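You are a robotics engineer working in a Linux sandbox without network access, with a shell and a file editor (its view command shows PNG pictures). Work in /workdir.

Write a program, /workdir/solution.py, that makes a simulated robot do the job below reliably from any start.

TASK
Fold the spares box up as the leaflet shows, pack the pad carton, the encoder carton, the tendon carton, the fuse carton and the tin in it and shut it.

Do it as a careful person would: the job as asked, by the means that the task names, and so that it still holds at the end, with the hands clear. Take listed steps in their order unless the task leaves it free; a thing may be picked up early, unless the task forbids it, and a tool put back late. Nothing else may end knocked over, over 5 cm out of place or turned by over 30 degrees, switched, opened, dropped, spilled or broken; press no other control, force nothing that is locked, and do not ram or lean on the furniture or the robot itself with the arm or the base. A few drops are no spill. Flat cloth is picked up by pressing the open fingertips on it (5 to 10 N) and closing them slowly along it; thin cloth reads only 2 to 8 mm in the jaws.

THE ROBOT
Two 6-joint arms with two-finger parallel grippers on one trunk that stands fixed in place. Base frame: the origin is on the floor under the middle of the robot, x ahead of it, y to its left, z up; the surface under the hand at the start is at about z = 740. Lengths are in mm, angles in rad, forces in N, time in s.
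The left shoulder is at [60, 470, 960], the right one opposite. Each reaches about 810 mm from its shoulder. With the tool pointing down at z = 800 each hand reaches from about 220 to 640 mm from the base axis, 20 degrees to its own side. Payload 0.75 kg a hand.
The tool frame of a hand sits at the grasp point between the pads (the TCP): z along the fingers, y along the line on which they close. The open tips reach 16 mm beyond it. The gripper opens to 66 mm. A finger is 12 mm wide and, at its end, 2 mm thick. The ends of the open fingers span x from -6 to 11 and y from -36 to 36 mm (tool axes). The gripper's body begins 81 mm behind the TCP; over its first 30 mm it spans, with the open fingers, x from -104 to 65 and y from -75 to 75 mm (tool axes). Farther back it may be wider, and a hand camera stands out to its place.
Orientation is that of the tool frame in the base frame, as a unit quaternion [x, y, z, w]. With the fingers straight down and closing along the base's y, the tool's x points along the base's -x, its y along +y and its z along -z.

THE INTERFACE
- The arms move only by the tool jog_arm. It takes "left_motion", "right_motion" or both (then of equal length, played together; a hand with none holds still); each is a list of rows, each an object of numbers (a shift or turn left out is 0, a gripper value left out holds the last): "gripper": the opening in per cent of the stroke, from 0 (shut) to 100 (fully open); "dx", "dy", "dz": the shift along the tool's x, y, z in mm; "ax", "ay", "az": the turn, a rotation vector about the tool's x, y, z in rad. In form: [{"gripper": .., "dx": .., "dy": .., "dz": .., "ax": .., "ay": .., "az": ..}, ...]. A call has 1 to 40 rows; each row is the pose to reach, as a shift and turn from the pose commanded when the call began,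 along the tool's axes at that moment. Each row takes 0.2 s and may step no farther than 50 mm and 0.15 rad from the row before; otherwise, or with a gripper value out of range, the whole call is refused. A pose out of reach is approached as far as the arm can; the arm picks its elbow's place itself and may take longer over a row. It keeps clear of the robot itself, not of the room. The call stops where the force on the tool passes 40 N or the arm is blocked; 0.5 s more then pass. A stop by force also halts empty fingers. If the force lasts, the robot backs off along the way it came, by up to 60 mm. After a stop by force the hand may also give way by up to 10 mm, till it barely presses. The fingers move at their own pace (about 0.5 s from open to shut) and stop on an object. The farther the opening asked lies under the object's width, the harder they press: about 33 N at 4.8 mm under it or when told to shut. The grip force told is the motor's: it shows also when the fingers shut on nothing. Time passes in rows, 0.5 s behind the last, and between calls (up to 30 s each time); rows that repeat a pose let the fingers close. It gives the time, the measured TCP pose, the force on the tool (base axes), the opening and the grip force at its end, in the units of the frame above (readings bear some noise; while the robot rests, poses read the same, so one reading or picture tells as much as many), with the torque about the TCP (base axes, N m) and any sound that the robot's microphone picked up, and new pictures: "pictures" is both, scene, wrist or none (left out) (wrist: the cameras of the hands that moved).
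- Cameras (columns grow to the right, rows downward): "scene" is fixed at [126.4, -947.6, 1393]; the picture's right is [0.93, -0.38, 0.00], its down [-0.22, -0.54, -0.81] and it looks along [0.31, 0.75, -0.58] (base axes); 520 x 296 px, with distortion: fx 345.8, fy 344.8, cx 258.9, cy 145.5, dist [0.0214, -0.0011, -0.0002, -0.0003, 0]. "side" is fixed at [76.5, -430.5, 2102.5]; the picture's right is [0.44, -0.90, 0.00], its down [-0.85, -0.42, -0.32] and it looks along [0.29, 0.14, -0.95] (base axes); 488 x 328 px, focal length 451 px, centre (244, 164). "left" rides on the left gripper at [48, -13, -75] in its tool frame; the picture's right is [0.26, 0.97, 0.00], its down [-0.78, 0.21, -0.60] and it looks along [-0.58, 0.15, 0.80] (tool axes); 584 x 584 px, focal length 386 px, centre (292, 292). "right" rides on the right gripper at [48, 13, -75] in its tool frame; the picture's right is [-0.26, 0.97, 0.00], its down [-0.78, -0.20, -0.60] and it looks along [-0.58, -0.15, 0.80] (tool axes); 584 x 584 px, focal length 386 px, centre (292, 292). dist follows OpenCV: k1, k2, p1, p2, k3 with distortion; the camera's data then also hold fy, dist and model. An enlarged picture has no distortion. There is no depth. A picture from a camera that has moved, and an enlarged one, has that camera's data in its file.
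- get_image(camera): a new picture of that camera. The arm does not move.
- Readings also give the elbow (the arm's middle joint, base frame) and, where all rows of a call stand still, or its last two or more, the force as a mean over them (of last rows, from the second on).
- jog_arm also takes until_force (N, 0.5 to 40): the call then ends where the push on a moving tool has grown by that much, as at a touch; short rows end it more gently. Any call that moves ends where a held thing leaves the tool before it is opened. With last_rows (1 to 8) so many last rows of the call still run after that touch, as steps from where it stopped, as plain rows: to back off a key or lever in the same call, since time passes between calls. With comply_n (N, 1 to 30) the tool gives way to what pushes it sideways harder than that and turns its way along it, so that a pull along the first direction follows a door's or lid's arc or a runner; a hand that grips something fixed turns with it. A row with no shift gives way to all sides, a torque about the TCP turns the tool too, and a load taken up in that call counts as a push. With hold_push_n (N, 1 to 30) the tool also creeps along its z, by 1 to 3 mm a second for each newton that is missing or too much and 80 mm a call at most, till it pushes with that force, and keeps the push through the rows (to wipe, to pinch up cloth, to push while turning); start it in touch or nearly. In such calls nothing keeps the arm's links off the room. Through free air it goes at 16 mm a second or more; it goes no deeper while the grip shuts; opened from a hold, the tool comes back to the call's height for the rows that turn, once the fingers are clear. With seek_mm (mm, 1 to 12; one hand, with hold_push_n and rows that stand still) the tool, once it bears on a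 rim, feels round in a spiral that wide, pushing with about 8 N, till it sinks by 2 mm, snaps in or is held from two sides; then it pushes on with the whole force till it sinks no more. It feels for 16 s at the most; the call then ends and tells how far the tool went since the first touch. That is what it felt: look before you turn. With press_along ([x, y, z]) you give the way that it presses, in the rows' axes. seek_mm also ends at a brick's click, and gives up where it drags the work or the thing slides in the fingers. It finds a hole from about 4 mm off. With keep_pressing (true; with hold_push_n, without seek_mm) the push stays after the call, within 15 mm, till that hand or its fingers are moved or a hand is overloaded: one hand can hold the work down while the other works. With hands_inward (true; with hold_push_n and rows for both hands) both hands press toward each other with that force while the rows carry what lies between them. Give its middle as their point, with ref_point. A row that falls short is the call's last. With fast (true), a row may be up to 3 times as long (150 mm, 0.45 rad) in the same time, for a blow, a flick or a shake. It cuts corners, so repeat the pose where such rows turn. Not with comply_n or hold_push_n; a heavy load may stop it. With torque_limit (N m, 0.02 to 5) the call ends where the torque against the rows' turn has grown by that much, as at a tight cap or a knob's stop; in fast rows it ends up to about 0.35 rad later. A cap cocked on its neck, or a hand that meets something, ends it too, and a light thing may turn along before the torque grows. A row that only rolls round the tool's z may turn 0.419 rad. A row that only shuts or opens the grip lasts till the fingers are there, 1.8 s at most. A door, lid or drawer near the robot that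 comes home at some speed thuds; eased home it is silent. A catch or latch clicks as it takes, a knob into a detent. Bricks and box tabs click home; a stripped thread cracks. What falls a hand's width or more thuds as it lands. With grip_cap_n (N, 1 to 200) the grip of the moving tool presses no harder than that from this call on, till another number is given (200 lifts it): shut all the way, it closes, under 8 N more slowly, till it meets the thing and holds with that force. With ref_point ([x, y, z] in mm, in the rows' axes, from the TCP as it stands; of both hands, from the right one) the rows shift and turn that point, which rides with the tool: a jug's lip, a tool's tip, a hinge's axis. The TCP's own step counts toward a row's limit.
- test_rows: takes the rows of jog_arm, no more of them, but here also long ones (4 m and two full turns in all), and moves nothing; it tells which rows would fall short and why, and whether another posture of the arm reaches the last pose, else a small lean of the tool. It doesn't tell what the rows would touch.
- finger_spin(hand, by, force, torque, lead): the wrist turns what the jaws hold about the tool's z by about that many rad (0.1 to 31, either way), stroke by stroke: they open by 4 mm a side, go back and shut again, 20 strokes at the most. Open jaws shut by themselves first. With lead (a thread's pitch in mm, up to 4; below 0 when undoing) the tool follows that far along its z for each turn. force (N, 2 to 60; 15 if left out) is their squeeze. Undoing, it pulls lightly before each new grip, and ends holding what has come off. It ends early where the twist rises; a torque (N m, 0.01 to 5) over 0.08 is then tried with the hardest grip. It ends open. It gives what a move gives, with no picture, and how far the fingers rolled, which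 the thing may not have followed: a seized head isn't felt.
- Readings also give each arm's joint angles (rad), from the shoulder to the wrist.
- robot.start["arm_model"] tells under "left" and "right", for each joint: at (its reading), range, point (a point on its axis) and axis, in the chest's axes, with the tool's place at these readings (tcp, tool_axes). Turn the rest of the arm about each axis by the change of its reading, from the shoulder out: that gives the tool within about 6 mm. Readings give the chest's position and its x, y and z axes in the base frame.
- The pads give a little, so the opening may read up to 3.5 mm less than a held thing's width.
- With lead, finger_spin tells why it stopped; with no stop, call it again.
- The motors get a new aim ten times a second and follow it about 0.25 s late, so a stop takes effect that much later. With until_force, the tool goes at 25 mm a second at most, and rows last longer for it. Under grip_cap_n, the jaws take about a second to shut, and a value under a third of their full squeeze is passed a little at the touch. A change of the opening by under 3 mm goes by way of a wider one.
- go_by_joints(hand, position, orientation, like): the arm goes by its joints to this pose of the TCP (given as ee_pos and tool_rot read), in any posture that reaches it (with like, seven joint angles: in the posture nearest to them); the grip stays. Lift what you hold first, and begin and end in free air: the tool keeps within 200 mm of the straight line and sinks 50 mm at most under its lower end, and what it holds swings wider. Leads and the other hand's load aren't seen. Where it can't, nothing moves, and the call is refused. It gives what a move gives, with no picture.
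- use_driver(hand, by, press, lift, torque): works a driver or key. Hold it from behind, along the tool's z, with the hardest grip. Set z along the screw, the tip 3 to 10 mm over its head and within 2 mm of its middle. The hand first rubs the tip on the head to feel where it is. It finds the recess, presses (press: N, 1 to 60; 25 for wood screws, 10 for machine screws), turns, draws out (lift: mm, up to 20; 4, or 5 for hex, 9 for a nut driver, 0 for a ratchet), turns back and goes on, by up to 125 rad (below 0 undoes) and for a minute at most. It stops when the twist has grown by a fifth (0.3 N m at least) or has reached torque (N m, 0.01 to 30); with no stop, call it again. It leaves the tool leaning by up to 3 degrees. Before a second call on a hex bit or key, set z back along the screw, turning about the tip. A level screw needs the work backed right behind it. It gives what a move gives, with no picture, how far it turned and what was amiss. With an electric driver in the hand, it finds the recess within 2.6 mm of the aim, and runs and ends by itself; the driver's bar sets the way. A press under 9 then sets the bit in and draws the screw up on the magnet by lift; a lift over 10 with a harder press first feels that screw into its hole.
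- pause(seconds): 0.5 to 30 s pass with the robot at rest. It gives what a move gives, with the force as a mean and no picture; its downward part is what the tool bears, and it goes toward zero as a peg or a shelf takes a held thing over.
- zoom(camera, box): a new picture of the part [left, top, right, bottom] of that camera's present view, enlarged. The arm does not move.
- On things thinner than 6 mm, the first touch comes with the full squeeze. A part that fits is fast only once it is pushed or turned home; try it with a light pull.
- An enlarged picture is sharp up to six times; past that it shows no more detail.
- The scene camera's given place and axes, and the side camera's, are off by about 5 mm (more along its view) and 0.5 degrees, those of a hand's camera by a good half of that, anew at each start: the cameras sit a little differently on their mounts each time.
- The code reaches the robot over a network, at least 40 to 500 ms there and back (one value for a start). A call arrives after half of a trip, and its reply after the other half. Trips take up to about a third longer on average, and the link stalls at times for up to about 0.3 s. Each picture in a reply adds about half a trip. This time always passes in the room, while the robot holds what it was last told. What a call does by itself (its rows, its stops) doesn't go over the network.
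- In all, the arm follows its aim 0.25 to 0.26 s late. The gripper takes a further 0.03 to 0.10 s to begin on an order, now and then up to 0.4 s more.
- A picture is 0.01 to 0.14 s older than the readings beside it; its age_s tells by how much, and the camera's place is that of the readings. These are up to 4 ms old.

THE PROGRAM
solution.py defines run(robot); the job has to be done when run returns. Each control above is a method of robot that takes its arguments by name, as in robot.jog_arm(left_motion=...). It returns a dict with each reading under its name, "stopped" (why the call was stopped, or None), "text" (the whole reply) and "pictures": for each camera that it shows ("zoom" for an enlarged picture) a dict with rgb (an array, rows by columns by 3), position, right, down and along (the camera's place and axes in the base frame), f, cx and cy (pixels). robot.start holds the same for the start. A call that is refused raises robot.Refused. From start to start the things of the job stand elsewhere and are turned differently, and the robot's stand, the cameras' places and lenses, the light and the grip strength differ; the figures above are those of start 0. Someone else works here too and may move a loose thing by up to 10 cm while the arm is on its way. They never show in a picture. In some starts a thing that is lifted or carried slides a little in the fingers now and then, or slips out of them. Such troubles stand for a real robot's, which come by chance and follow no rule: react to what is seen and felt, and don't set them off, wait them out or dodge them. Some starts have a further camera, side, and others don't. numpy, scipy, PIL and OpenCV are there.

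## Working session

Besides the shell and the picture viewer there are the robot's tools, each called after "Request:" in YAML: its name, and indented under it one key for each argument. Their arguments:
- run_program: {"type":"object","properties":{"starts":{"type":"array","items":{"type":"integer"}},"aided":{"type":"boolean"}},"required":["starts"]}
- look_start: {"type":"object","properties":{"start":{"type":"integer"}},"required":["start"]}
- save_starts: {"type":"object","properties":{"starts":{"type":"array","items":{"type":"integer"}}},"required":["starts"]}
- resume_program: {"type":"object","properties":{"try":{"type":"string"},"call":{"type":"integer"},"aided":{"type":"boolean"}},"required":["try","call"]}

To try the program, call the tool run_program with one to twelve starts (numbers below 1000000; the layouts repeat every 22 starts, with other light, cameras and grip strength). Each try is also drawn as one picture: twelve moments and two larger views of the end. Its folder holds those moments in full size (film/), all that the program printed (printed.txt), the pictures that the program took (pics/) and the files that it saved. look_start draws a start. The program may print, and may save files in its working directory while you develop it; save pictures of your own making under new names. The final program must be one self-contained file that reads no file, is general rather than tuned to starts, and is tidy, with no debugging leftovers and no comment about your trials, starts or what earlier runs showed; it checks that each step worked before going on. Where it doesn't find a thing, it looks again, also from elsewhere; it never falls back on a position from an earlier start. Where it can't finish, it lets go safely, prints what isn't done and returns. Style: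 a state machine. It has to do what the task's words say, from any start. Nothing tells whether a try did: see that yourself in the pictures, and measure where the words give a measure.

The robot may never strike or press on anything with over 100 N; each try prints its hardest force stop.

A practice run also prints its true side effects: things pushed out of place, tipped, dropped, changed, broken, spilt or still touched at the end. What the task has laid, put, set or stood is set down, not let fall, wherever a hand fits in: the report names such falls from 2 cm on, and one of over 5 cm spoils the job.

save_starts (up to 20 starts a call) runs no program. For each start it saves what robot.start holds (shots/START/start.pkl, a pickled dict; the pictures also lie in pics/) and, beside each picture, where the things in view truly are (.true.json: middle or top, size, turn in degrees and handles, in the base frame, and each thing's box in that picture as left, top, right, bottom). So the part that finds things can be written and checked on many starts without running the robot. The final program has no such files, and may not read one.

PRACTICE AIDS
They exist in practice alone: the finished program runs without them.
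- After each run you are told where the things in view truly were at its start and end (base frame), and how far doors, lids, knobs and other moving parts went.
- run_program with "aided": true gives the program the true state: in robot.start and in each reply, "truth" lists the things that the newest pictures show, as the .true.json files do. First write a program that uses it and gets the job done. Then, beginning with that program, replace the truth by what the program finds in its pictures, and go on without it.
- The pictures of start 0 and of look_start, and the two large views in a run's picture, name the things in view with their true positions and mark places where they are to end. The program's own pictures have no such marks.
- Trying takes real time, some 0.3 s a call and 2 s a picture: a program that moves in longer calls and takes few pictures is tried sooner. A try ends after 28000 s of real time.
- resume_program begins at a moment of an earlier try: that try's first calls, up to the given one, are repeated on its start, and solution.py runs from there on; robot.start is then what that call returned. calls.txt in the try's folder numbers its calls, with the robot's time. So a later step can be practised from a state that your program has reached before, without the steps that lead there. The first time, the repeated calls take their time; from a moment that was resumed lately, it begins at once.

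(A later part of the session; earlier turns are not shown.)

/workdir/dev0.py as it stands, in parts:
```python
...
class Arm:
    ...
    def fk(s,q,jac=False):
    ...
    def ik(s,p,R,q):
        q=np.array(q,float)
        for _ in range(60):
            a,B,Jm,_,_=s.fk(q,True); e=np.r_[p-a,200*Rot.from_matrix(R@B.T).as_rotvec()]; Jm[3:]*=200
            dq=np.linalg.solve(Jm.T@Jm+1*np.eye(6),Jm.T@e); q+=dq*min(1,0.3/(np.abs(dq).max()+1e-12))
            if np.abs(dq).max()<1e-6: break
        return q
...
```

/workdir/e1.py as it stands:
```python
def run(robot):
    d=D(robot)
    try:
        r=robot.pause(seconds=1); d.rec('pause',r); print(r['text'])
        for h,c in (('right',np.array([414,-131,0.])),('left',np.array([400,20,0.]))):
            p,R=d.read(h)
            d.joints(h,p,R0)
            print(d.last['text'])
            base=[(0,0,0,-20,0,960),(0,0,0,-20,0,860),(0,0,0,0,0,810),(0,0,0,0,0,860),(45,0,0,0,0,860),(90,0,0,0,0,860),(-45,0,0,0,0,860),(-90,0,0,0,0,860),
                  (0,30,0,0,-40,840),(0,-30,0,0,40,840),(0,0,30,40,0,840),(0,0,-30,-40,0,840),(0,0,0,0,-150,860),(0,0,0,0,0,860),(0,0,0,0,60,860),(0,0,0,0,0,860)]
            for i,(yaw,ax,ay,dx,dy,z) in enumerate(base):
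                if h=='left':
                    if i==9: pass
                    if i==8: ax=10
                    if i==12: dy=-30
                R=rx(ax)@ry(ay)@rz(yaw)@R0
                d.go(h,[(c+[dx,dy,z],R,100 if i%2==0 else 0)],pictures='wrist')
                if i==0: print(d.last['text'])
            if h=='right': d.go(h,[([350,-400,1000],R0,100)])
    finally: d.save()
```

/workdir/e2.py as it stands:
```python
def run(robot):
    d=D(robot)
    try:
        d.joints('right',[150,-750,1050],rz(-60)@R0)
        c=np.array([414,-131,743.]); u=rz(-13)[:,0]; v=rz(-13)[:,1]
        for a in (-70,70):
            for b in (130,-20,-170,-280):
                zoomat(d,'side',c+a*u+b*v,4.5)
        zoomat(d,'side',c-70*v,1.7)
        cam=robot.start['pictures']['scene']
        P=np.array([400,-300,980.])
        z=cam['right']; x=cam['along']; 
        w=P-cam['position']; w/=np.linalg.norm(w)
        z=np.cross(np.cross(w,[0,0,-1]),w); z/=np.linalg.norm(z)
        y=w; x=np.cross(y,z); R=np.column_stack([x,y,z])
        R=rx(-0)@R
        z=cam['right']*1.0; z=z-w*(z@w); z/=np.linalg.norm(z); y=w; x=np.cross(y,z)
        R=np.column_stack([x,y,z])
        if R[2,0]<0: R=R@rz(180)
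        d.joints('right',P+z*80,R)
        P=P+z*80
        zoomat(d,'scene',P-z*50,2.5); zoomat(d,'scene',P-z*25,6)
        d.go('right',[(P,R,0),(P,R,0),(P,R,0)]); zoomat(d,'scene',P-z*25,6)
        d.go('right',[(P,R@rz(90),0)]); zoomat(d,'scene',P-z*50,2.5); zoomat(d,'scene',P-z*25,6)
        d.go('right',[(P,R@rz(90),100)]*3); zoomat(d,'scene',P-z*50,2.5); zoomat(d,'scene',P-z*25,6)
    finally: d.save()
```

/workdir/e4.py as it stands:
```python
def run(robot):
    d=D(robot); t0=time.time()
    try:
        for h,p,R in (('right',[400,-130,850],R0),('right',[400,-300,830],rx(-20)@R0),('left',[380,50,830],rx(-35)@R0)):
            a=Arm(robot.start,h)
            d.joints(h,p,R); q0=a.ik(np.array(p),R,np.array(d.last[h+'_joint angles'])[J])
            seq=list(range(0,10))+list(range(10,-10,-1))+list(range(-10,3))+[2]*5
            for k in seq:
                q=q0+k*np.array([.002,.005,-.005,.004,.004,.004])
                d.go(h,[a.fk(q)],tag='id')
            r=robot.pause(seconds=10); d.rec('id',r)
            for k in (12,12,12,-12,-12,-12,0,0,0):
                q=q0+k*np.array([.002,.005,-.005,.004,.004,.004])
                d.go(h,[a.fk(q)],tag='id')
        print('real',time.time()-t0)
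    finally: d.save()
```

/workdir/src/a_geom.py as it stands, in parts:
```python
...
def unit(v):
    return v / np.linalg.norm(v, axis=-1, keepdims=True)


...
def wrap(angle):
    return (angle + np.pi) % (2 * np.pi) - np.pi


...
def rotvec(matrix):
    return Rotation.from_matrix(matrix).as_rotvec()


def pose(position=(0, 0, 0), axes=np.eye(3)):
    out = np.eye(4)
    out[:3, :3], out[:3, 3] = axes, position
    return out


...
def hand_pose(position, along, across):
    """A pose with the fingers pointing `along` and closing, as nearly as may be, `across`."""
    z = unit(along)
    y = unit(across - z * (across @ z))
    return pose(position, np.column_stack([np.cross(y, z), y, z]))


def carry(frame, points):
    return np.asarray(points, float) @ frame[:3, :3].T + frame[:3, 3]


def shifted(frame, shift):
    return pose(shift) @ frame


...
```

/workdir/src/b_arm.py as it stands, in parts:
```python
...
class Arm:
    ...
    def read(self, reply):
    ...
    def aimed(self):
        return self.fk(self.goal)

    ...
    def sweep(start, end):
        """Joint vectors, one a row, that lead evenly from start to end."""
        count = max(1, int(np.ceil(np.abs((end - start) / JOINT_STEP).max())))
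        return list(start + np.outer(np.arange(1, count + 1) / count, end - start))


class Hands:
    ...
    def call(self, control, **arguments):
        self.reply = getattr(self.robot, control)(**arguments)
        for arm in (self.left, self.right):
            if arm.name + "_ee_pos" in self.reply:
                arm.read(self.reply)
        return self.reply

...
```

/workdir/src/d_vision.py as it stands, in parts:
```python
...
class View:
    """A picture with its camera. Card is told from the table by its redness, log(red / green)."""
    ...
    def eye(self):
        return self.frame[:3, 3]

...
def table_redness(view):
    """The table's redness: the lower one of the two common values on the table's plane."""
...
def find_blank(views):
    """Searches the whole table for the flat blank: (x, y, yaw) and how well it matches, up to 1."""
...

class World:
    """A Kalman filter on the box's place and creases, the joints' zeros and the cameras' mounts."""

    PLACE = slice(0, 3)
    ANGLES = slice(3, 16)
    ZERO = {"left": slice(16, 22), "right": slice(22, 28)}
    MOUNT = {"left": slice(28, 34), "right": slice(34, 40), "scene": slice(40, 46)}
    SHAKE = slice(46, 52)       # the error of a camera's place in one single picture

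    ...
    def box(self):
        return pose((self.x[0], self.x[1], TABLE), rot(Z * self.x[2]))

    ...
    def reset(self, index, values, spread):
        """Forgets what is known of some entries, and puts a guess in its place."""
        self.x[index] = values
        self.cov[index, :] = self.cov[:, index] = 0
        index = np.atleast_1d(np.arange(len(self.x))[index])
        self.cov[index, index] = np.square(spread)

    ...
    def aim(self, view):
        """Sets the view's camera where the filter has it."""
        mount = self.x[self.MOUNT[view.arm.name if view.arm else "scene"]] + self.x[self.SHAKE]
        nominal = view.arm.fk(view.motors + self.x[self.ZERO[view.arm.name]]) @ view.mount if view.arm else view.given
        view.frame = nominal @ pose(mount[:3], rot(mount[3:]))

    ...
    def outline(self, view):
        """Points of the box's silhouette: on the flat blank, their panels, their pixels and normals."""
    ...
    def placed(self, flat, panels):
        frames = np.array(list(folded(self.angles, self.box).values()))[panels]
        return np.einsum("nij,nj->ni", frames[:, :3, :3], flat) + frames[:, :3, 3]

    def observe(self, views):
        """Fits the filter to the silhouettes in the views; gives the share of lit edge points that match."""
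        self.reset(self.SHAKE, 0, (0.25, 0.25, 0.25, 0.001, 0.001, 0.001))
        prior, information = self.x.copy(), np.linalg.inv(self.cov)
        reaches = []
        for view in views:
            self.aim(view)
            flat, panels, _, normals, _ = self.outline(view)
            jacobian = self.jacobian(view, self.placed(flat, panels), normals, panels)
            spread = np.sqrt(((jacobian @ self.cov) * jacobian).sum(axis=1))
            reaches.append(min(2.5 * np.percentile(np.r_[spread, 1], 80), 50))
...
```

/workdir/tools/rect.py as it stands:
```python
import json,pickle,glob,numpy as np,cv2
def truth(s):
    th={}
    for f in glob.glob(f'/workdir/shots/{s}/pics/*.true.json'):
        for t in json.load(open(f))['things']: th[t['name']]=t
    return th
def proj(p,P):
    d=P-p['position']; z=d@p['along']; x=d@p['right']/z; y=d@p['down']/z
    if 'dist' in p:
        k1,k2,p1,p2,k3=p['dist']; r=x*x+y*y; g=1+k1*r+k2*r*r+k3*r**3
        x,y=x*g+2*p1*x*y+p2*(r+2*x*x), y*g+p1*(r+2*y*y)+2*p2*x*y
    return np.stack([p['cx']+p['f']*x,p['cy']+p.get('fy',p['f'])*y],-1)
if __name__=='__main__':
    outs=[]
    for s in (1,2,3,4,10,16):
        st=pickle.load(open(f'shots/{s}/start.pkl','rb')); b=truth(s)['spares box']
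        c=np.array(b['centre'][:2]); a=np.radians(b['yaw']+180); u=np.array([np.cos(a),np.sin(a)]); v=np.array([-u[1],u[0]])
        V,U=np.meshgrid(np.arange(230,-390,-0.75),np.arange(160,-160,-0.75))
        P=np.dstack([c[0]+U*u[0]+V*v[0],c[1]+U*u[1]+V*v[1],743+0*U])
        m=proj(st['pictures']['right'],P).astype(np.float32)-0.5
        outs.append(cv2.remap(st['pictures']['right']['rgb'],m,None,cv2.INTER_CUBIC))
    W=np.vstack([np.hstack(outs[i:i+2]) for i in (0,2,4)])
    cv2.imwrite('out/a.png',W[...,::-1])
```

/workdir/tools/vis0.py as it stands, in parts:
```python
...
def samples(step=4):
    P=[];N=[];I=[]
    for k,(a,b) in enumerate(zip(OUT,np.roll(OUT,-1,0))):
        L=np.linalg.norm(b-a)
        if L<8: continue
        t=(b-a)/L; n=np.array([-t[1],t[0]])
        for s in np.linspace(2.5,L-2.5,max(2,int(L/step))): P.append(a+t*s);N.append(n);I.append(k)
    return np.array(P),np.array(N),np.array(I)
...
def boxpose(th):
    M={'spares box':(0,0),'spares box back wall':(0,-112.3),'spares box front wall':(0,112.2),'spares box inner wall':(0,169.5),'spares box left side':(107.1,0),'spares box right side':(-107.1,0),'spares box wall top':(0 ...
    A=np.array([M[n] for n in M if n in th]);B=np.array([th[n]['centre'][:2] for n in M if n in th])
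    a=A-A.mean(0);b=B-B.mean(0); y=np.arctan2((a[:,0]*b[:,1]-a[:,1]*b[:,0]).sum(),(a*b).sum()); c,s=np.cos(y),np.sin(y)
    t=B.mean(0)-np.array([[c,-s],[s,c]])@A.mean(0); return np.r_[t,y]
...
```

View /workdir/out/a.png

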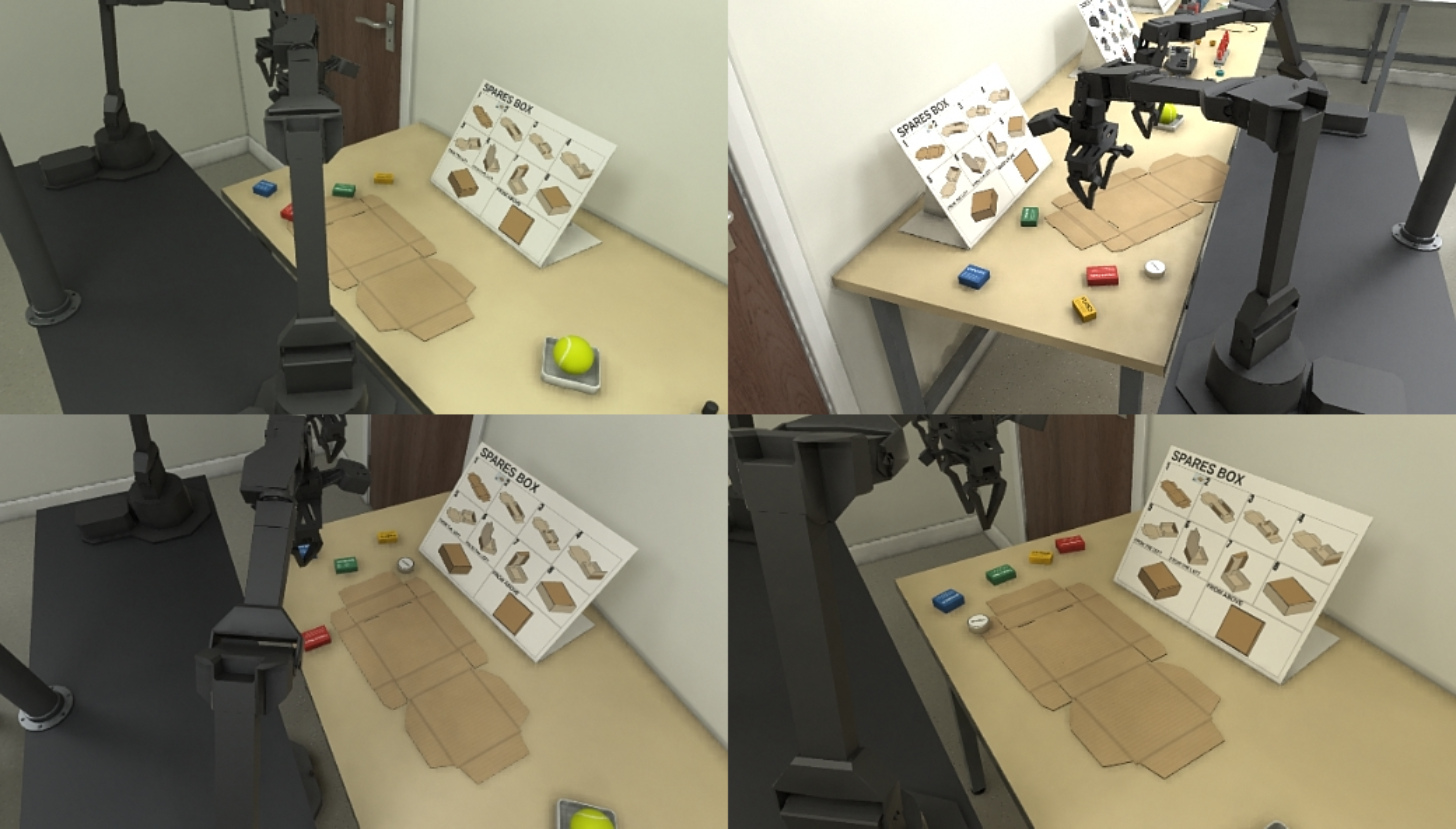

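```bash
cd /workdir && cat > tools/lib.py <<'E'
import sys,time,pickle,glob,os; sys.path.insert(0,'/workdir/tools')
for _f in sorted(glob.glob('/workdir/src/[a-y]_*.py')): exec(compile(open(_f).read(),_f,'exec'))
import vis0
np.set_printoptions(suppress=True,linewidth=220,precision=2)
E
cat > tools/tv.py <<'E'
exec(open('/workdir/tools/lib.py').read())
for s in list(range(24))+[44,45]:
    st=pickle.load(open(f'shots/{s}/start.pkl','rb')); box=vis0.boxpose(vis0.truth(s)); t=time.time()
    L,R=Arm(st,'left'),Arm(st,'right')
    vs=[View(st['pictures']['scene']),View(st['pictures']['right'],R),View(st['pictures']['left'],L)]
    out=[]
    for v in ([vs[0]],[vs[1]],vs):
        p,sc=find_blank(v); out.append((((p-box)*[1,1,57]).round().tolist(),round(sc,2)))
    print(s,out,[round(float(table_redness(v)),3) for v in vs], R.pose[:3,3].round(), L.pose[:3,3].round())
E
python3 tools/tv.py
```

```text
0 [([0.0, -17.0, -1.0], np.float64(0.88)), ([-4.0, 15.0, -1.0], np.float64(0.64)), ([0.0, -9.0, -1.0], np.float64(0.85))] [0.098, 0.103, 0.141] [ 351. -286. 1062.] [345.  44. 954.]
1 [([10.0, -3.0, -2.0], np.float64(0.88)), ([-6.0, 17.0, -2.0], np.float64(0.68)), ([2.0, 1.0, 1.0], np.float64(0.84))] [0.093, 0.074, 0.049] [ 281.  -49. 1055.] [452. 274. 963.]
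2 [([-1.0, 5.0, 1.0], np.float64(0.93)), ([11.0, -11.0, 1.0], np.float64(0.65)), ([3.0, 1.0, 1.0], np.float64(0.87))] [0.03, 0.031, 0.038] [ 331. -112. 1017.] [ 397.  305. 1038.]
3 [([-15.0, -164.0, 172.0], np.float64(0.69)), ([17.0, 4.0, -1.0], np.float64(0.7)), ([9.0, -4.0, -1.0], np.float64(0.74))] [0.046, 0.049, 0.117] [ 277.  -68. 1048.] [ 406.  271. 1005.]
4 [([-0.0, -1.0, -1.0], np.float64(0.92)), ([20.0, 3.0, 5.0], np.float64(0.71)), ([8.0, -1.0, -1.0], np.float64(0.83))] [0.077, 0.101, 0.101] [ 285.  -10. 1055.] [441. 337. 993.]
5 [([1.0, -14.0, -1.0], np.float64(0.84)), ([-19.0, -2.0, -4.0], np.float64(0.54)), ([-3.0, -10.0, -1.0], np.float64(0.83))] [0.07, 0.102, 0.094] [ 318. -144.  983.] [ 309.  165. 1025.]
6 [([-6.0, 13.0, 1.0], np.float64(0.83)), ([-10.0, 5.0, 1.0], np.float64(0.65)), ([-6.0, 9.0, 1.0], np.float64(0.82))] [0.064, 0.038, 0.036] [ 269.  -95. 1059.] [367. 190. 974.]
7 [([-84.0, -104.0, 195.0], np.float64(0.62)), ([4.0, -12.0, 1.0], np.float64(0.47)), ([4.0, -0.0, -2.0], np.float64(0.69))] [0.024, 0.163, 0.059] [346. -36. 959.] [366. 276. 971.]
8 [([1.0, 12.0, -1.0], np.float64(0.92)), ([1.0, 16.0, -4.0], np.float64(0.41)), ([1.0, 12.0, -1.0], np.float64(0.9))] [0.112, 0.096, 0.085] [ 438. -302. 1013.] [341.  72. 968.]
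9 [([-11.0, -11.0, 1.0], np.float64(0.93)), ([-15.0, -15.0, -5.0], np.float64(0.6)), ([-11.0, -11.0, -2.0], np.float64(0.88))] [0.132, 0.117, 0.129] [339. -81. 963.] [ 342.  235. 1053.]
10 [([8.0, -2.0, 1.0], np.float64(0.91)), ([20.0, -2.0, 1.0], np.float64(0.66)), ([12.0, -2.0, 1.0], np.float64(0.91))] [0.057, 0.047, 0.031] [ 318. -145. 1019.] [ 321.  139. 1045.]
11 [([10.0, 7.0, -1.0], np.float64(0.94)), ([-10.0, 39.0, -1.0], np.float64(0.71)), ([6.0, 7.0, -1.0], np.float64(0.87))] [0.097, 0.115, 0.105] [ 322. -137. 1033.] [371. 185. 995.]
12 [([-0.0, -2.0, -1.0], np.float64(0.85)), ([-8.0, 6.0, 2.0], np.float64(0.42)), ([-0.0, -2.0, -1.0], np.float64(0.86))] [0.08, 0.06, nan] [ 345. -229.  967.] [344. 688. 977.]
13 [([-1.0, 5.0, 0.0], np.float64(0.67)), ([3.0, -19.0, 0.0], np.float64(0.25)), ([3.0, 5.0, 0.0], np.float64(0.64))] [0.062, 0.085, 0.07] [ 380. -161.  949.] [ 328.  121. 1025.]
14 [([8.0, 2.0, -1.0], np.float64(0.82)), ([8.0, -14.0, 2.0], np.float64(0.59)), ([4.0, -2.0, 2.0], np.float64(0.81))] [0.019, 0.061, 0.037] [ 318. -144.  996.] [ 357.  210. 1043.]
15 [([-12.0, -12.0, 1.0], np.float64(0.9)), ([-4.0, 8.0, -2.0], np.float64(0.61)), ([-8.0, -8.0, 1.0], np.float64(0.89))] [0.104, 0.096, 0.087] [ 375. -290. 1004.] [ 341.   74. 1000.]
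16 [([16.0, -2.0, -2.0], np.float64(0.89)), ([-16.0, 22.0, 1.0], np.float64(0.54)), ([12.0, -2.0, -2.0], np.float64(0.81))] [0.063, 0.091, 0.121] [ 337.  -89. 1008.] [ 350.  269. 1052.]
17 [([2.0, -12.0, -0.0], np.float64(0.92)), ([14.0, 16.0, 3.0], np.float64(0.74)), ([6.0, -8.0, -0.0], np.float64(0.86))] [0.089, 0.076, 0.093] [ 284.  -23. 1031.] [407. 340. 978.]
18 [([-0.0, 10.0, -1.0], np.float64(0.86)), ([-8.0, 10.0, -4.0], np.float64(0.4)), ([-0.0, 10.0, -1.0], np.float64(0.85))] [0.095, 0.107, nan] [ 393. -126.  949.] [318. 719. 966.]
19 [([-0.0, -2.0, 1.0], np.float64(0.92)), ([4.0, 6.0, -2.0], np.float64(0.76)), ([4.0, 2.0, -2.0], np.float64(0.94))] [0.131, 0.115, 0.086] [ 272.  -86. 1050.] [ 309.  165. 1050.]
20 [([-5.0, -4.0, -1.0], np.float64(0.92)), ([-5.0, 12.0, -1.0], np.float64(0.62)), ([-5.0, -0.0, -1.0], np.float64(0.88))] [0.093, 0.099, 0.1] [ 356. -210.  995.] [ 277.   63. 1053.]
21 [([-0.0, 8.0, -0.0], np.float64(0.9)), ([-0.0, 8.0, 9.0], np.float64(0.6)), ([-0.0, 4.0, -0.0], np.float64(0.87))] [0.083, 0.092, 0.084] [ 338.  -87. 1007.] [432. 269. 967.]
22 [([12.0, 3.0, -1.0], np.float64(0.94)), ([-0.0, 7.0, -1.0], np.float64(0.59)), ([8.0, 3.0, -1.0], np.float64(0.9))] [0.087, 0.031, 0.101] [ 352. -299. 1005.] [343.  60. 984.]
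23 [([-14.0, -7.0, 2.0], np.float64(0.88)), ([-2.0, 17.0, -1.0], np.float64(0.56)), ([-6.0, -3.0, -1.0], np.float64(0.89))] [0.1, 0.067, 0.126] [345. -49. 986.] [ 353.  216. 1047.]
44 [([4.0, -1.0, -1.0], np.float64(0.92)), ([-4.0, 15.0, -1.0], np.float64(0.62)), ([4.0, 3.0, -1.0], np.float64(0.9))] [0.065, 0.055, 0.029] [ 348. -225. 1047.] [346.  42. 960.]
45 [([10.0, -3.0, -1.0], np.float64(0.9)), ([-6.0, 21.0, -1.0], np.float64(0.69)), ([-2.0, 5.0, 2.0], np.float64(0.86))] [0.136, 0.1, 0.114] [ 276.  -69. 1049.] [ 362.  201. 1011.]
```

```bash
cd /workdir && cat > tools/lay.py <<'E'
exec(open('/workdir/tools/lib.py').read())
for s in list(range(22)):
    t=vis0.truth(s); b=vis0.boxpose(t)
    its={k[:3]:np.round(v['centre'][:2]).astype(int).tolist() for k,v in t.items() if 'box' not in k and 'centre' in v}
    print(s,(b*[1,1,57.3]).round(),its)
E
python3 tools/lay.py; cat runs/007_start4/calls.txt | head; cat tools/rect.py | head -30; python3 -c "
import sys; sys.path.insert(0,'tools'); import vis0; t=vis0.truth(4)
for k,v in list(t.items())[:4]: print(v)"
```

```text
0 [ 360. -265.   28.] {'pad': [457, 20], 'enc': [557, -66], 'ten': [582, 55], 'fus': [351, 91], 'tin': [485, -106]}
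1 [ 414. -131.  -13.] {'pad': [397, 126], 'enc': [493, 282], 'ten': [570, 101], 'fus': [304, 121], 'tin': [586, 221]}
2 [ 433. -151.   -4.] {'pad': [326, 60], 'enc': [505, 153], 'ten': [325, 253], 'fus': [578, 156], 'tin': [371, 163]}
3 [423. -46.  -5.] {'pad': [346, 125], 'enc': [336, 265], 'ten': [499, 131], 'fus': [623, 122], 'tin': [435, 266]}
4 [492. -37.   7.] {'pad': [297, 30], 'enc': [364, 302], 'ten': [441, 218], 'fus': [581, 275], 'tin': [582, 161]}
5 [ 371. -184.   -2.] {'pad': [295, 175], 'enc': [600, 189], 'ten': [464, 200], 'fus': [532, 72], 'tin': [321, -14]}
6 [298. -95.  -1.] {'pad': [347, 42], 'enc': [342, 181], 'ten': [472, 109], 'fus': [510, 32], 'tin': [556, 110]}
7 [396. -54. -34.] {'pad': [369, 223], 'enc': [613, 313], 'ten': [595, 81], 'fus': [371, 324], 'tin': [273, 168]}
8 [ 391. -302.   -5.] {'pad': [405, 126], 'enc': [332, -40], 'ten': [459, -50], 'fus': [598, 90], 'tin': [597, -19]}
9 [463. -95.  32.] {'pad': [331, 226], 'enc': [486, 315], 'ten': [711, 259], 'fus': [324, 130], 'tin': [412, 277]}
10 [ 396. -192.   -4.] {'pad': [521, 144], 'enc': [545, 33], 'ten': [413, 146], 'fus': [420, 72], 'tin': [311, 68]}
11 [ 474. -125.    4.] {'pad': [642, 170], 'enc': [318, 96], 'ten': [449, 133], 'fus': [557, 153], 'tin': [341, -12]}
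12 [ 316. -248.   13.] {'pad': [461, -43], 'enc': [548, -48], 'ten': [556, 137], 'fus': [345, 54], 'tin': [639, 80]}
13 [ 285. -163.  -33.] {'pad': [392, 73], 'enc': [519, 187], 'ten': [626, 91], 'fus': [287, 175], 'tin': [489, -14]}
14 [ 352. -164.    4.] {'pad': [352, 107], 'enc': [333, 206], 'ten': [562, 183], 'fus': [433, 133], 'tin': [636, 120]}
15 [ 412. -226.   29.] {'pad': [287, 0], 'enc': [380, 30], 'ten': [416, 139], 'fus': [547, 55], 'tin': [607, -98]}
16 [404. -60. -28.] {'pad': [316, 250], 'enc': [524, 183], 'ten': [423, 242], 'fus': [689, 152], 'tin': [523, 282]}
17 [454. -50. -15.] {'pad': [388, 205], 'enc': [493, 217], 'ten': [521, 286], 'fus': [578, 198], 'tin': [651, 190]}
18 [ 440. -136.  -23.] {'pad': [453, 40], 'enc': [539, 115], 'ten': [578, 31], 'fus': [299, 157], 'tin': [660, 116]}
19 [ 444. -112.   11.] {'pad': [274, 191], 'enc': [431, 142], 'ten': [523, 132], 'fus': [433, 221], 'tin': [617, 96]}
20 [ 465. -214.   10.] {'pad': [328, 23], 'enc': [360, 120], 'ten': [510, 48], 'fus': [593, 119], 'tin': [566, -1]}
21 [420. -54. -30.] {'pad': [509, 250], 'enc': [423, 240], 'ten': [493, 115], 'fus': [317, 209], 'tin': [648, 145]}
1 2.1 s go_by_joints
2 3.0 s jog_arm
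3 3.9 s jog_arm
4 4.9 s jog_arm
5 5.8 s jog_arm
6 6.7 s jog_arm
7 7.6 s jog_arm
8 8.4 s jog_arm
9 9.3 s jog_arm
10 10.3 s jog_arm
import json,pickle,glob,numpy as np,cv2
def truth(s):
    th={}
    for f in glob.glob(f'/workdir/shots/{s}/pics/*.true.json'):
        for t in json.load(open(f))['things']: th[t['name']]=t
    return th
def proj(p,P):
    d=P-p['position']; z=d@p['along']; x=d@p['right']/z; y=d@p['down']/z
    if 'dist' in p:
        k1,k2,p1,p2,k3=p['dist']; r=x*x+y*y; g=1+k1*r+k2*r*r+k3*r**3
        x,y=x*g+2*p1*x*y+p2*(r+2*x*x), y*g+p1*(r+2*y*y)+2*p2*x*y
    return np.stack([p['cx']+p['f']*x,p['cy']+p.get('fy',p['f'])*y],-1)
if __name__=='__main__':
    outs=[]
    for s in (1,2,3,4,10,16):
        st=pickle.load(open(f'shots/{s}/start.pkl','rb')); b=truth(s)['spares box']
        c=np.array(b['centre'][:2]); a=np.radians(b['yaw']+180); u=np.array([np.cos(a),np.sin(a)]); v=np.array([-u[1],u[0]])
        V,U=np.meshgrid(np.arange(230,-390,-0.75),np.arange(160,-160,-0.75))
        P=np.dstack([c[0]+U*u[0]+V*v[0],c[1]+U*u[1]+V*v[1],743+0*U])
        m=proj(st['pictures']['right'],P).astype(np.float32)-0.5
        outs.append(cv2.remap(st['pictures']['right']['rgb'],m,None,cv2.INTER_CUBIC))
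    W=np.vstack([np.hstack(outs[i:i+2]) for i in (0,2,4)])
    cv2.imwrite('out/a.png',W[...,::-1])
{'name': 'spares box', 'centre': [492.0, -37.0, 741.0], 'size': [163.0, 173.0, 3.0], 'yaw': -173.0, 'tilt': 0, 'foot_top_z': [740.0, 743.0]}
{'name': 'pad carton', 'centre': [297.0, 30.0, 749.0], 'size': [62.0, 40.0, 19.0], 'yaw': -177.0, 'tilt': 0, 'foot_top_z': [740.0, 759.0]}
{'name': 'spares box inside', 'top': [493.0, -38.0, 743.0], 'size': [136.0, 136.0], 'yaw': -173.0}
{'name': 'encoder carton', 'centre': [364.0, 302.0, 750.0], 'size': [48.0, 42.0, 20.0], 'yaw': -13.0, 'tilt': 0, 'foot_top_z': [740.0, 760.0]}
```

```bash
cd /workdir && cat > src/e_rig.py <<'E'
# ---------------------------------------------------------------- hands and eyes together

HULL = np.array([(0, 35, 0), (0, -35, 0), (0, 75, -97), (0, -75, -97), (-108, 25, -97), (-108, -25, -97),
                 (65, 35, -80), (65, -35, -80), (65, 0, -130), (-108, 0, -140)], float)   # the hand's corners


class Rig(Hands):
    """The hands, with their cameras and what these have told of the box."""

    def __init__(self, robot):
        super().__init__(robot)
        self.world = World()

    def other(self, arm):
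        return self.left if arm is self.right else self.right

    def view(self, arm=None):
        """A new picture from a hand's camera, or from the scene's."""
        camera = arm.name if arm else "scene"
        view = View(self.call("get_image", camera=camera)["pictures"][camera], arm)
        self.world.aim(view)
        return view

    def observe(self, views):
        result = self.world.observe(views)
        for arm in (self.left, self.right):
            zero = self.world.x[World.ZERO[arm.name]].copy()
            arm.goal, arm.zero = arm.goal + zero - arm.zero, zero
        return result

    def travel(self, goals, opening=None, **options):
        """Sweeps arms by their joints to {arm: joints}."""
        self.play({arm: [(step, arm.opening if opening is None else opening) for step in arm.sweep(arm.goal, q)]
                   for arm, q in goals.items()}, **options)

    def rest(self, arm):
        """The joints at which an arm waits, high up on its own side."""
        side = np.sign(arm.shoulder[1])
        return arm.ik(hand_pose((330, 400 * side, 960), -Z, Y))

    def aloft(self, arm, q):
        """Whether the hand is well clear of the table's things, the leaflet and the other arm there."""
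        corners = carry(arm.fk(q), HULL)
        return (corners[:, 2].min() > TABLE + 60 and (corners[:, 0] - 0.25 * (corners[:, 2] - TABLE)).max() < 560
                and (corners[:, 0] + corners[:, 2]).min() > 1080 and corners[:, 0].min() > 170
                and (corners[:, 1] * np.sign(arm.shoulder[1])).min() > -230)

    def calibrate(self, arm, count):
        """Looks at the flat blank from those places that tell most about the arm's zeros."""
        world, rng, choices = self.world, np.random.default_rng(0), []
        model = View(self.robot.start["pictures"][arm.name], Arm(self.robot.start, arm.name))
        model.arm = arm
        edges = carry(world.box, np.concatenate([samples[0] for samples in SAMPLES.values()]))
        for _ in range(4000):
            along = unit(vec(*rng.uniform(-1, 1, 2), -1))
            axes = hand_pose((0, 0, 0), along, rot(Z * rng.uniform(-np.pi, np.pi)) @ Y)
            camera = axes @ model.mount
            sight = camera[:3, :3] @ unit(vec(0, -0.25, 1))
            q = arm.ik(shifted(axes, rng.choice(edges) - sight * rng.uniform(170, 300) - camera[:3, 3]), 0.2)
            if q is None or sight[2] > -0.55 or abs(q[3]) > 1.2 or abs(q[5]) > 2.3 or not self.aloft(arm, q):
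                continue
            model.motors = q - arm.zero
            world.aim(model)
            flat, panels, pixels, normals, _ = world.outline(model)
            seen = pixels[:, 1] < model.picture["cy"]
            jacobian = world.jacobian(model, world.placed(flat, panels), normals, panels)[seen]
            choices.append((q, jacobian.T @ np.linalg.solve(
                4 * np.eye(seen.sum()) + (jacobian[:, World.SHAKE] * SHAKE ** 2) @ jacobian[:, World.SHAKE].T,
                jacobian)))
            if len(choices) == 70:
                break
        kept = slice(0, World.SHAKE.start)
        known, chosen = np.linalg.inv(world.cov[kept, kept]), []
        while choices and len(chosen) < count:
            q, gain = choices.pop(np.argmax([np.linalg.slogdet(known + gain[kept, kept])[1] for _, gain in choices]))
            known += gain[kept, kept]
            chosen.append(q)
        while chosen:
            q = chosen.pop(np.argmin([np.abs((q - arm.goal) / JOINT_STEP).max() for q in chosen]))
            self.fly(arm, q)
            self.observe([self.view(arm)])

    def fly(self, arm, q, opening=None):
        """Sweeps to the joints q, lifting the hand on the way where it would come too low."""
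        for lift in (0, 40, 80, 120):
            path = arm.sweep(arm.goal, q)
            path = [step - np.sin(np.pi * (i + 1) / len(path)) * vec(0, lift / 400, 0, 0, 0, 0)
                    for i, step in enumerate(path)]
            if all(self.aloft(arm, step) for step in path[1:-1]):
                break
        self.play({arm: [(step, arm.opening if opening is None else opening) for step in path]})


E
python3 - <<'E'
import re
p='/workdir/src/d_vision.py'; s=open(p).read()
s=s.replace("self.reset(self.SHAKE, 0, (0.25, 0.25, 0.25, 0.001, 0.001, 0.001))","self.reset(self.SHAKE, 0, SHAKE)")
s=s.replace("class World:","SHAKE = vec(0.25, 0.25, 0.25, 0.001, 0.001, 0.001)        # by how much a single picture's camera may be off\n\n\nclass World:")
open(p,'w').write(s)
E
cat > src/z_dev.py <<'E'
# ---------------------------------------------------------------- DEV ONLY
import pickle, base64, zlib, traceback, time as _time
np.set_printoptions(suppress=True, linewidth=200, precision=1)

def say(*a):
    with open('say.txt', 'a') as f: print(*a, file=f)

class Spy:
    def __init__(s, robot, n0=0):
        s._r = robot; s.start = robot.start; s.Refused = robot.Refused; s.n = n0; s.log = []; s.truth = {}; s.rig = None
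        s.note(robot.start)
    def note(s, r):
        s.fresh = {t['name'].replace('spares box ', ''): t for t in r.get('truth') or []}
        s.truth.update(s.fresh)
    def __getattr__(s, name):
        f = getattr(s._r, name)
        def g(**kw):
            r = f(**kw); s.n += 1; s.note(r)
            st = {a.name: dict(goal=a.goal.copy(), zero=a.zero.copy(), told=a.told, drive=a.drive.copy(), bias=a.bias.copy()) for a in (s.rig.left, s.rig.right)} if s.rig else None
            s.log.append((s.n, name, {k: (len(v) if k.endswith('motion') else v) for k, v in kw.items()}, r, st, s.rig.world.x.copy() if s.rig else None))
            if r.get('stopped'): say('  STOP', s.n, r['stopped'])
            return r
        return g

def freeze(rig):
    import copy
    d = {k: v for k, v in rig.__dict__.items() if k not in ('robot', 'reply', 'left', 'right', 'world')}
    return copy.deepcopy(dict(n=rig.robot.n, own=d, left=rig.left.__dict__, right=rig.right.__dict__, world=rig.world.__dict__, start=rig.robot.start0))

def snap(rig, label):
    pickle.dump(freeze(rig), open(f'snap_{rig.robot.n:03d}_{label}.pkl', 'wb')); say(f'== snap {rig.robot.n} {label} t={rig.reply["time_s"]}')

def make(robot, cls):
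    st = pickle.loads(zlib.decompress(base64.b64decode(SNAP))) if SNAP else None
    spy = Spy(robot, st['n'] if st else 0)
    if st:
        now = spy.start; spy.start = st['start']
    spy.start0 = {k: v for k, v in spy.start.items() if k not in ('truth', 'text')}
    spy.start0['pictures'] = {k: dict(p, rgb=np.zeros_like(p['rgb'])) for k, p in spy.start['pictures'].items()}
    rig = cls(spy); spy.rig = rig
    if st:
        rig.__dict__.update(st['own']); rig.left.__dict__.update(st['left']); rig.right.__dict__.update(st['right']); rig.world.__dict__.update(st['world'])
        rig.reply = now
        for a in (rig.left, rig.right): a.read(now)
    return rig

def truebox(rig):
    b = rig.robot.truth['spares box']; return vec(b['centre'][0], b['centre'][1], wrap(np.radians(b['yaw'] + 180)))

def angles(rig, look=True):
    if look: rig.call('get_image', camera='scene')
    f = rig.robot.fresh; b = f.get('spares box', {})
    return ' '.join(f"{k}={t['now']}" for k, t in f.items() if 'now' in t and abs(t['now']) > 0.5) + f" | box {b.get('centre')} {b.get('yaw')} tilt {b.get('tilt')}"

def where(rig, arm):
    B = np.linalg.inv(rig.world.box); p = B @ arm.pose; a = B @ arm.aimed
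    return f"{rig.robot.n} {arm.name[0]} at {p[:3, 3]} aim {a[:3, 3]} rot {np.degrees(rotvec(p[:3, :3] @ a[:3, :3].T))} w={arm.width} F={rig.reply.get(arm.name + '_contact_force')}"

def run(robot):
    rig = make(robot, globals().get('Job', Rig))
    try: experiment(rig)
    except Exception: say(traceback.format_exc()); print(traceback.format_exc()[-600:])
    finally:
        snap(rig, 'end')
        pickle.dump(rig.robot.log, open('log.pkl', 'wb'))

E
cat > build.py <<'E'
#!/usr/bin/env python3
"""build.py [experiment.py [snapshot.pkl]] -> solution.py"""
import sys,glob,base64,zlib
s=''.join(open(f).read().rstrip('\n')+'\n\n\n' for f in sorted(glob.glob('/workdir/src/[a-y]_*.py')))
if len(sys.argv)>1:
    s+=open('/workdir/src/z_dev.py').read()+open(sys.argv[1]).read()
    s+='\nSNAP = '+(repr(base64.b64encode(zlib.compress(open(sys.argv[2],'rb').read()))) if len(sys.argv)>2 else 'None')+'\n'
open('/workdir/solution.py','w').write(s.rstrip('\n')+'\n'); compile(s,'s','exec'); print(len(s.splitlines()),'lines')
E
chmod +x build.py; mkdir -p ex old; mv e1.py e2.py e3.py e4.py dev0.py old/
cat > ex/cal.py <<'E'
def experiment(g):
    st=g.robot.start; L,R,w=g.left,g.right,g.world
    vs=[View(st['pictures']['scene']),View(st['pictures']['right'],R),View(st['pictures']['left'],L)]
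    w.x[:3],sc=find_blank(vs)
    for v in vs: say(g.observe([v]))
    ob=g.observe
    def observe(v):
        r=ob(v); a=v[0].arm; say(g.robot.n,r,(w.x[:3]-truebox(g))*[1,1,57],np.degrees(a.zero),w.x[w.MOUNT[a.name]][:3],'miss',(a.joints-a.goal)*1e3,a.drive); return r
    g.observe=observe
    g.travel({L:g.rest(L)})
    g.calibrate(R,8)
    g.fly(R,g.rest(R))
    g.calibrate(L,8)
    g.fly(L,g.rest(L))
    del g.observe
    say(np.sqrt(np.diag(w.cov))*1e3)
E
cat > tools/fake.py <<'E'
exec(open('/workdir/tools/lib.py').read())
class Fake:
    class Refused(Exception): pass
    def __init__(s,n): s.start=pickle.load(open(f'/workdir/shots/{n}/start.pkl','rb'))
E
cat > tools/t1.py <<'E'
exec(open('/workdir/tools/fake.py').read())
for n in (4,8):
  g=Rig(Fake(n)); g.world.x[:3]=vis0.boxpose(vis0.truth(n))
  def play(tr,**k):
    for a,t in tr.items(): a.goal=t[-1][0]; print(a.name,len(t),a.goal,a.aimed[:3,3],a.aimed[:3,2],all(g.aloft(a,q) for q,_ in t))
  g.play=play; g.view=lambda a:None; g.observe=lambda v:None
  t=time.time(); g.calibrate(g.right,8); g.fly(g.right,g.rest(g.right)); g.calibrate(g.left,8); print(time.time()-t)
E
python3 tools/t1.py
```

```text
right 6 [ 0.88  0.91  1.02 -0.5   1.53 -0.28] [ 454.91 -154.99  812.4 ] [ 0.2  -0.51 -0.84] True
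right 8 [ 1.15  0.55  1.56 -0.52  0.59  0.66] [344.89  18.52 847.57] [ 0.44  0.31 -0.84] True
right 6 [ 0.95  0.3   2.2  -1.16  0.71 -0.25] [ 384.56 -239.52  823.71] [ 0.63 -0.15 -0.77] True
right 10 [ 1.33  0.72  1.16 -0.78  1.13 -2.25] [332.78  55.33 894.03] [ 0.67  0.05 -0.74] True
right 13 [0.52 0.92 0.81 0.73 1.63 0.92] [451.55 -80.48 895.98] [-0.48  0.5  -0.72] True
right 11 [-0.14  0.42  1.95  0.9   0.89 -0.87] [ 477.55 -395.08  826.14] [ 0.18  0.59 -0.79] True
right 4 [-0.29  0.38  1.85  0.57  1.21 -1.78] [ 434.78 -469.56  850.1 ] [-0.06  0.54 -0.84] True
right 16 [-0.08  0.4   1.95  0.93  0.96  2.03] [ 471.41 -359.75  841.4 ] [ 0.11  0.65 -0.75] True
right 8 [ 0.25 -0.21  2.08  0.    1.27  0.25] [ 330. -400.  960.] [ 0.  0. -1.] True
left 7 [0.22 0.7  1.32 0.81 1.42 1.26] [488.68 215.02 875.37] [-0.32 -0.67 -0.67] True
left 7 [ 0.9   0.92  0.99  0.38  0.68 -0.25] [441.85 -85.77 819.28] [ 0.16 -0.57 -0.81] True
left 7 [ 0.89  0.87  1.2  -0.51  0.23 -1.99] [517.93 -56.09 826.96] [ 0.56 -0.52 -0.64] True
left 10 [ 1.21  0.71  1.32 -0.56  1.18  0.3 ] [337.07  37.02 826.67] [ 0.45  0.19 -0.87] True
left 8 [ 1.19  0.95  0.79 -0.55  1.55  2.1 ] [366.45   0.41 850.68] [ 0.44  0.31 -0.84] True
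left 12 [ 0.63  0.21  2.1   0.75  0.38 -0.85] [388.49 164.02 855.76] [ 0.25 -0.5  -0.83] True
left 10 [ 0.92  0.14  2.22 -0.45  0.21 -0.37] [335.36 141.53 854.83] [ 0.4  -0.38 -0.83] True
left 17 [ 0.72  0.99  0.45  0.07  1.82 -1.19] [470.41  96.83 899.39] [-0.13  0.02 -0.99] True
2.1676666736602783
right 7 [ 0.58  0.26  1.93 -0.27  1.4   2.04] [ 331.77 -356.05  869.51] [-0.21 -0.45 -0.87] True
right 9 [ 0.65  0.19  2.38 -0.74  0.9  -0.05] [ 324.95 -415.26  812.46] [ 0.2  -0.51 -0.84] True
right 9 [ 1.16  0.64  1.39 -0.42  1.42 -0.97] [ 315.78 -105.43  843.62] [ 0.26 -0.41 -0.87] True
right 15 [-0.26  0.66  1.45  0.51  1.38 -1.32] [ 498.69 -482.4   826.24] [-0.15  0.53 -0.83] True
right 6 [-0.82  0.6   1.36  0.35  1.63 -1.6 ] [ 390.14 -719.    876.37] [-0.03  0.53 -0.85] True
right 8 [-0.47  0.22  2.19  0.62  1.28 -0.78] [ 325.87 -472.03  858.78] [-0.09  0.67 -0.74] True
right 9 [-0.63  0.28  2.1   1.08  0.98  1.32] [ 452.4  -558.47  868.98] [ 0.51  0.53 -0.68] True
right 9 [-0.31  0.75  1.21  0.39  1.66  1.27] [ 499.08 -519.6   852.63] [-0.29  0.49 -0.82] True
right 12 [ 0.25 -0.21  2.08  0.    1.27  0.25] [ 330. -400.  960.] [-0. -0. -1.] True
left 6 [0.9  0.85 1.   0.68 0.85 2.23] [ 388.16 -106.93  869.21] [-0.08 -0.66 -0.75] True
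left 8 [ 1.18  0.66  1.34 -0.08  0.56  0.4 ] [ 302.12 -101.2   855.46] [ 0.25 -0.5  -0.83] True
left 4 [ 1.12  0.48  1.74 -0.39  0.25  1.31] [321.86 -32.13 849.74] [ 0.36 -0.53 -0.77] True
left 10 [ 0.72  1.01  0.77  0.78  1.28 -0.32] [417.28 -39.1  848.62] [-0.35 -0.6  -0.72] True
left 3 [ 0.76  0.95  0.99  0.95  1.29 -0.16] [357.17 -42.2  844.45] [-0.49 -0.61 -0.62] True
left 8 [ 1.1   0.57  1.59  0.36  0.35 -1.48] [305.14 -66.96 843.3 ] [ 0.16 -0.59 -0.79] True
left 8 [ 0.98  1.02  0.78  0.27  0.75 -1.96] [ 423.03 -131.62  824.93] [ 0.16 -0.57 -0.81] True
left 7 [ 1.26  0.95  0.77 -0.62  0.96 -1.51] [ 367.52 -141.93  884.51] [ 0.59 -0.31 -0.74] True
2.649001359939575
```

```bash
cd /workdir && python3 - <<'E'
p='/workdir/src/e_rig.py'; s=open(p).read()
old=s[s.index("        corners = carry(arm.fk(q), HULL)"):s.index("    def calibrate")]
new='''        x, y, z = (carry(arm.fk(q), HULL) - Z * TABLE).T
        return bool(np.all((z > 60) & (z > -y - 380) & (x < 560 + z / 4) & (x > 170) & (x + z > 340)
                           & (y * np.sign(arm.shoulder[1]) > -230)))

'''
open(p,'w').write(s.replace(old,new))
E
./build.py ex/cal.py
```

```text
791 lines
```

Request:
run_program:
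  starts: [4,19]
  aided: true

```text
start 4: the program ran to its end; ended at 88 s after 37 calls; force stops 0; side effects: none; picture: runs/008_start4/film.png
truly, at the start (base frame, mm): spares box middle [492.0, -37.0, 741.0], turned -173.0 degrees; pad carton middle [297.0, 30.0, 749.0], turned -177.0 degrees; spares box inside top [493.0, -38.0, 743.0], turned -173.0 degrees; encoder carton middle [364.0, 302.0, 750.0], turned -13.0 degrees; tendon carton middle [441.0, 218.0, 749.0], turned -11.0 degrees; fuse carton middle [581.0, 275.0, 749.0], turned 168.0 degrees; tin middle [582.0, 161.0, 749.0], turned 108.0 degrees; spares box inner wall middle [472.0, 132.0, 741.0], turned to -0.0 degrees (shut 90.0, open 0.0); spares box right side middle [386.0, -50.0, 741.0], turned to -0.0 degrees (shut 90.0, open 0.0); spares box right front ear middle [373.0, 62.0, 741.0], turned to -0.0 degrees (shut 90.0, open 0.0); spares box wall top middle [475.0, 103.0, 741.0], turned to -0.0 degrees (shut 90.0, open 0.0); spares box front wall middle [479.0, 75.0, 741.0], turned to -0.0 degrees (shut 90.0, open 0.0); spares box right back ear middle [400.0, -161.0, 741.0], turned to 0.0 degrees (shut 90.0, open 0.0); spares box left front ear middle [585.0, 88.0, 741.0], turned to -0.0 degrees (shut 90.0, open 0.0); spares box back wall middle [506.0, -148.0, 741.0], turned to -0.0 degrees (shut 90.0, open 0.0); spares box right lid wing middle [423.0, -269.0, 741.0], turned to 0.0 degrees (shut 90.0, open 0.0)
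truly, at the end (base frame, mm): spares box middle [492.0, -37.0, 741.0], turned -173.0 degrees; pad carton middle [297.0, 30.0, 749.0], turned -177.0 degrees; spares box inside top [493.0, -38.0, 743.0], turned -173.0 degrees; encoder carton middle [364.0, 302.0, 750.0], turned -13.0 degrees; tendon carton middle [441.0, 218.0, 749.0], turned -11.0 degrees; fuse carton middle [581.0, 275.0, 749.0], turned 168.0 degrees; tin middle [582.0, 161.0, 749.0], turned 108.0 degrees; spares box right lid wing middle [423.0, -269.0, 741.0], turned to 0.0 degrees (shut 90.0, open 0.0); spares box lid flap middle [532.0, -356.0, 741.0], turned to 0.0 degrees (shut 90.0, open 0.0); spares box lid middle [519.0, -254.0, 741.0], turned to 0.0 degrees (shut 90.0, open 0.0); spares box right back ear middle [400.0, -161.0, 741.0], turned to 0.0 degrees (shut 90.0, open 0.0); tennis ball middle [598.0, -525.0, 777.0], turned -125.0 degrees; small white tray middle [598.0, -525.0, 751.0], turned -125.0 degrees; spares box inner wall middle [472.0, 132.0, 741.0], turned to -0.0 degrees (shut 90.0, open 0.0); spares box back wall middle [506.0, -148.0, 741.0], turned to -0.0 degrees (shut 90.0, open 0.0); spares box wall top middle [475.0, 103.0, 741.0], turned to -0.0 degrees (shut 90.0, open 0.0)
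truly, parts that move: spares box inner wall turns from 90 (shut) to 0 (open) degrees: -0 at the start, -0 to -0 on the way, -0 at the end; spares box right side turns from 90 (shut) to 0 (open) degrees: -0 at the start, -0 to -0 on the way, -0 at the end; spares box right front ear turns from 90 (shut) to 0 (open) degrees: -0 at the start, -0 to -0 on the way, -0 at the end; spares box wall top turns from 90 (shut) to 0 (open) degrees: -0 at the start, -0 to -0 on the way, -0 at the end; spares box front wall turns from 90 (shut) to 0 (open) degrees: -0 at the start, -0 to -0 on the way, -0 at the end; spares box right back ear turns from 90 (shut) to 0 (open) degrees: 0 at the start, 0 to 0 on the way, 0 at the end; spares box left front ear turns from 90 (shut) to 0 (open) degrees: -0 at the start, -0 to -0 on the way, -0 at the end; spares box back wall turns from 90 (shut) to 0 (open) degrees: -0 at the start, -0 to -0 on the way, -0 at the end

start 19: the program ran to its end; ended at 87 s after 37 calls; force stops 0; side effects: none; picture: runs/008_start19/film.png
truly, at the start (base frame, mm): spares box middle [444.0, -112.0, 741.0], turned -169.0 degrees; pad carton middle [274.0, 191.0, 749.0], turned -86.0 degrees; spares box inside top [444.0, -114.0, 743.0], turned -169.0 degrees; encoder carton middle [431.0, 142.0, 750.0], turned -111.0 degrees; tendon carton middle [523.0, 132.0, 749.0], turned -149.0 degrees; fuse carton middle [433.0, 221.0, 749.0], turned 100.0 degrees; tin middle [617.0, 96.0, 749.0], turned 91.0 degrees; spares box right side middle [339.0, -132.0, 741.0], turned to -0.0 degrees (shut 90.0, open 0.0); spares box right front ear middle [318.0, -21.0, 741.0], turned to -0.0 degrees (shut 90.0, open 0.0); spares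 box inner wall middle [413.0, 55.0, 741.0], turned to -0.0 degrees (shut 90.0, open 0.0); spares box front wall middle [423.0, -2.0, 741.0], turned to -0.0 degrees (shut 90.0, open 0.0); spares box wall top middle [418.0, 27.0, 741.0], turned to -0.0 degrees (shut 90.0, open 0.0); spares box right back ear middle [360.0, -242.0, 741.0], turned to 0.0 degrees (shut 90.0, open 0.0); spares box back wall middle [465.0, -223.0, 741.0], turned to -0.0 degrees (shut 90.0, open 0.0); spares box left front ear middle [528.0, 18.0, 741.0], turned to -0.0 degrees (shut 90.0, open 0.0); spares box left side middle [549.0, -92.0, 741.0], turned to -0.0 degrees (shut 90.0, open 0.0)
truly, at the end (base frame, mm): spares box middle [444.0, -112.0, 741.0], turned -169.0 degrees; pad carton middle [274.0, 191.0, 749.0], turned -86.0 degrees; spares box inside top [444.0, -114.0, 743.0], turned -169.0 degrees; encoder carton middle [431.0, 142.0, 750.0], turned -111.0 degrees; tendon carton middle [523.0, 132.0, 749.0], turned -149.0 degrees; fuse carton middle [433.0, 221.0, 749.0], turned 100.0 degrees; tin middle [617.0, 96.0, 749.0], turned 91.0 degrees; spares box right lid wing middle [390.0, -349.0, 741.0], turned to 0.0 degrees (shut 90.0, open 0.0); spares box right back ear middle [360.0, -242.0, 741.0], turned to 0.0 degrees (shut 90.0, open 0.0); spares box lid middle [485.0, -328.0, 741.0], turned to 0.0 degrees (shut 90.0, open 0.0); spares box lid flap middle [504.0, -428.0, 741.0], turned to 0.0 degrees (shut 90.0, open 0.0); spares box back wall middle [465.0, -223.0, 741.0], turned to -0.0 degrees (shut 90.0, open 0.0); tennis ball middle [470.0, -656.0, 777.0], turned -57.0 degrees; spares box left lid wing middle [580.0, -313.0, 741.0], turned to 0.0 degrees (shut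 90.0, open 0.0); spares box right side middle [339.0, -132.0, 741.0], turned to -0.0 degrees (shut 90.0, open 0.0); small white tray middle [470.0, -656.0, 751.0], turned -57.0 degrees
truly, parts that move: spares box right side turns from 90 (shut) to 0 (open) degrees: -0 at the start, -0 to -0 on the way, -0 at the end; spares box right front ear turns from 90 (shut) to 0 (open) degrees: -0 at the start, -0 to -0 on the way, -0 at the end; spares box inner wall turns from 90 (shut) to 0 (open) degrees: -0 at the start, -0 to -0 on the way, -0 at the end; spares box front wall turns from 90 (shut) to 0 (open) degrees: -0 at the start, -0 to -0 on the way, -0 at the end; spares box wall top turns from 90 (shut) to 0 (open) degrees: -0 at the start, -0 to -0 on the way, -0 at the end; spares box right back ear turns from 90 (shut) to 0 (open) degrees: 0 at the start, 0 to 0 on the way, 0 at the end; spares box back wall turns from 90 (shut) to 0 (open) degrees: -0 at the start, -0 to -0 on the way, -0 at the end; spares box left front ear turns from 90 (shut) to 0 (open) degrees: -0 at the start, -0 to -0 on the way, -0 at the end
```

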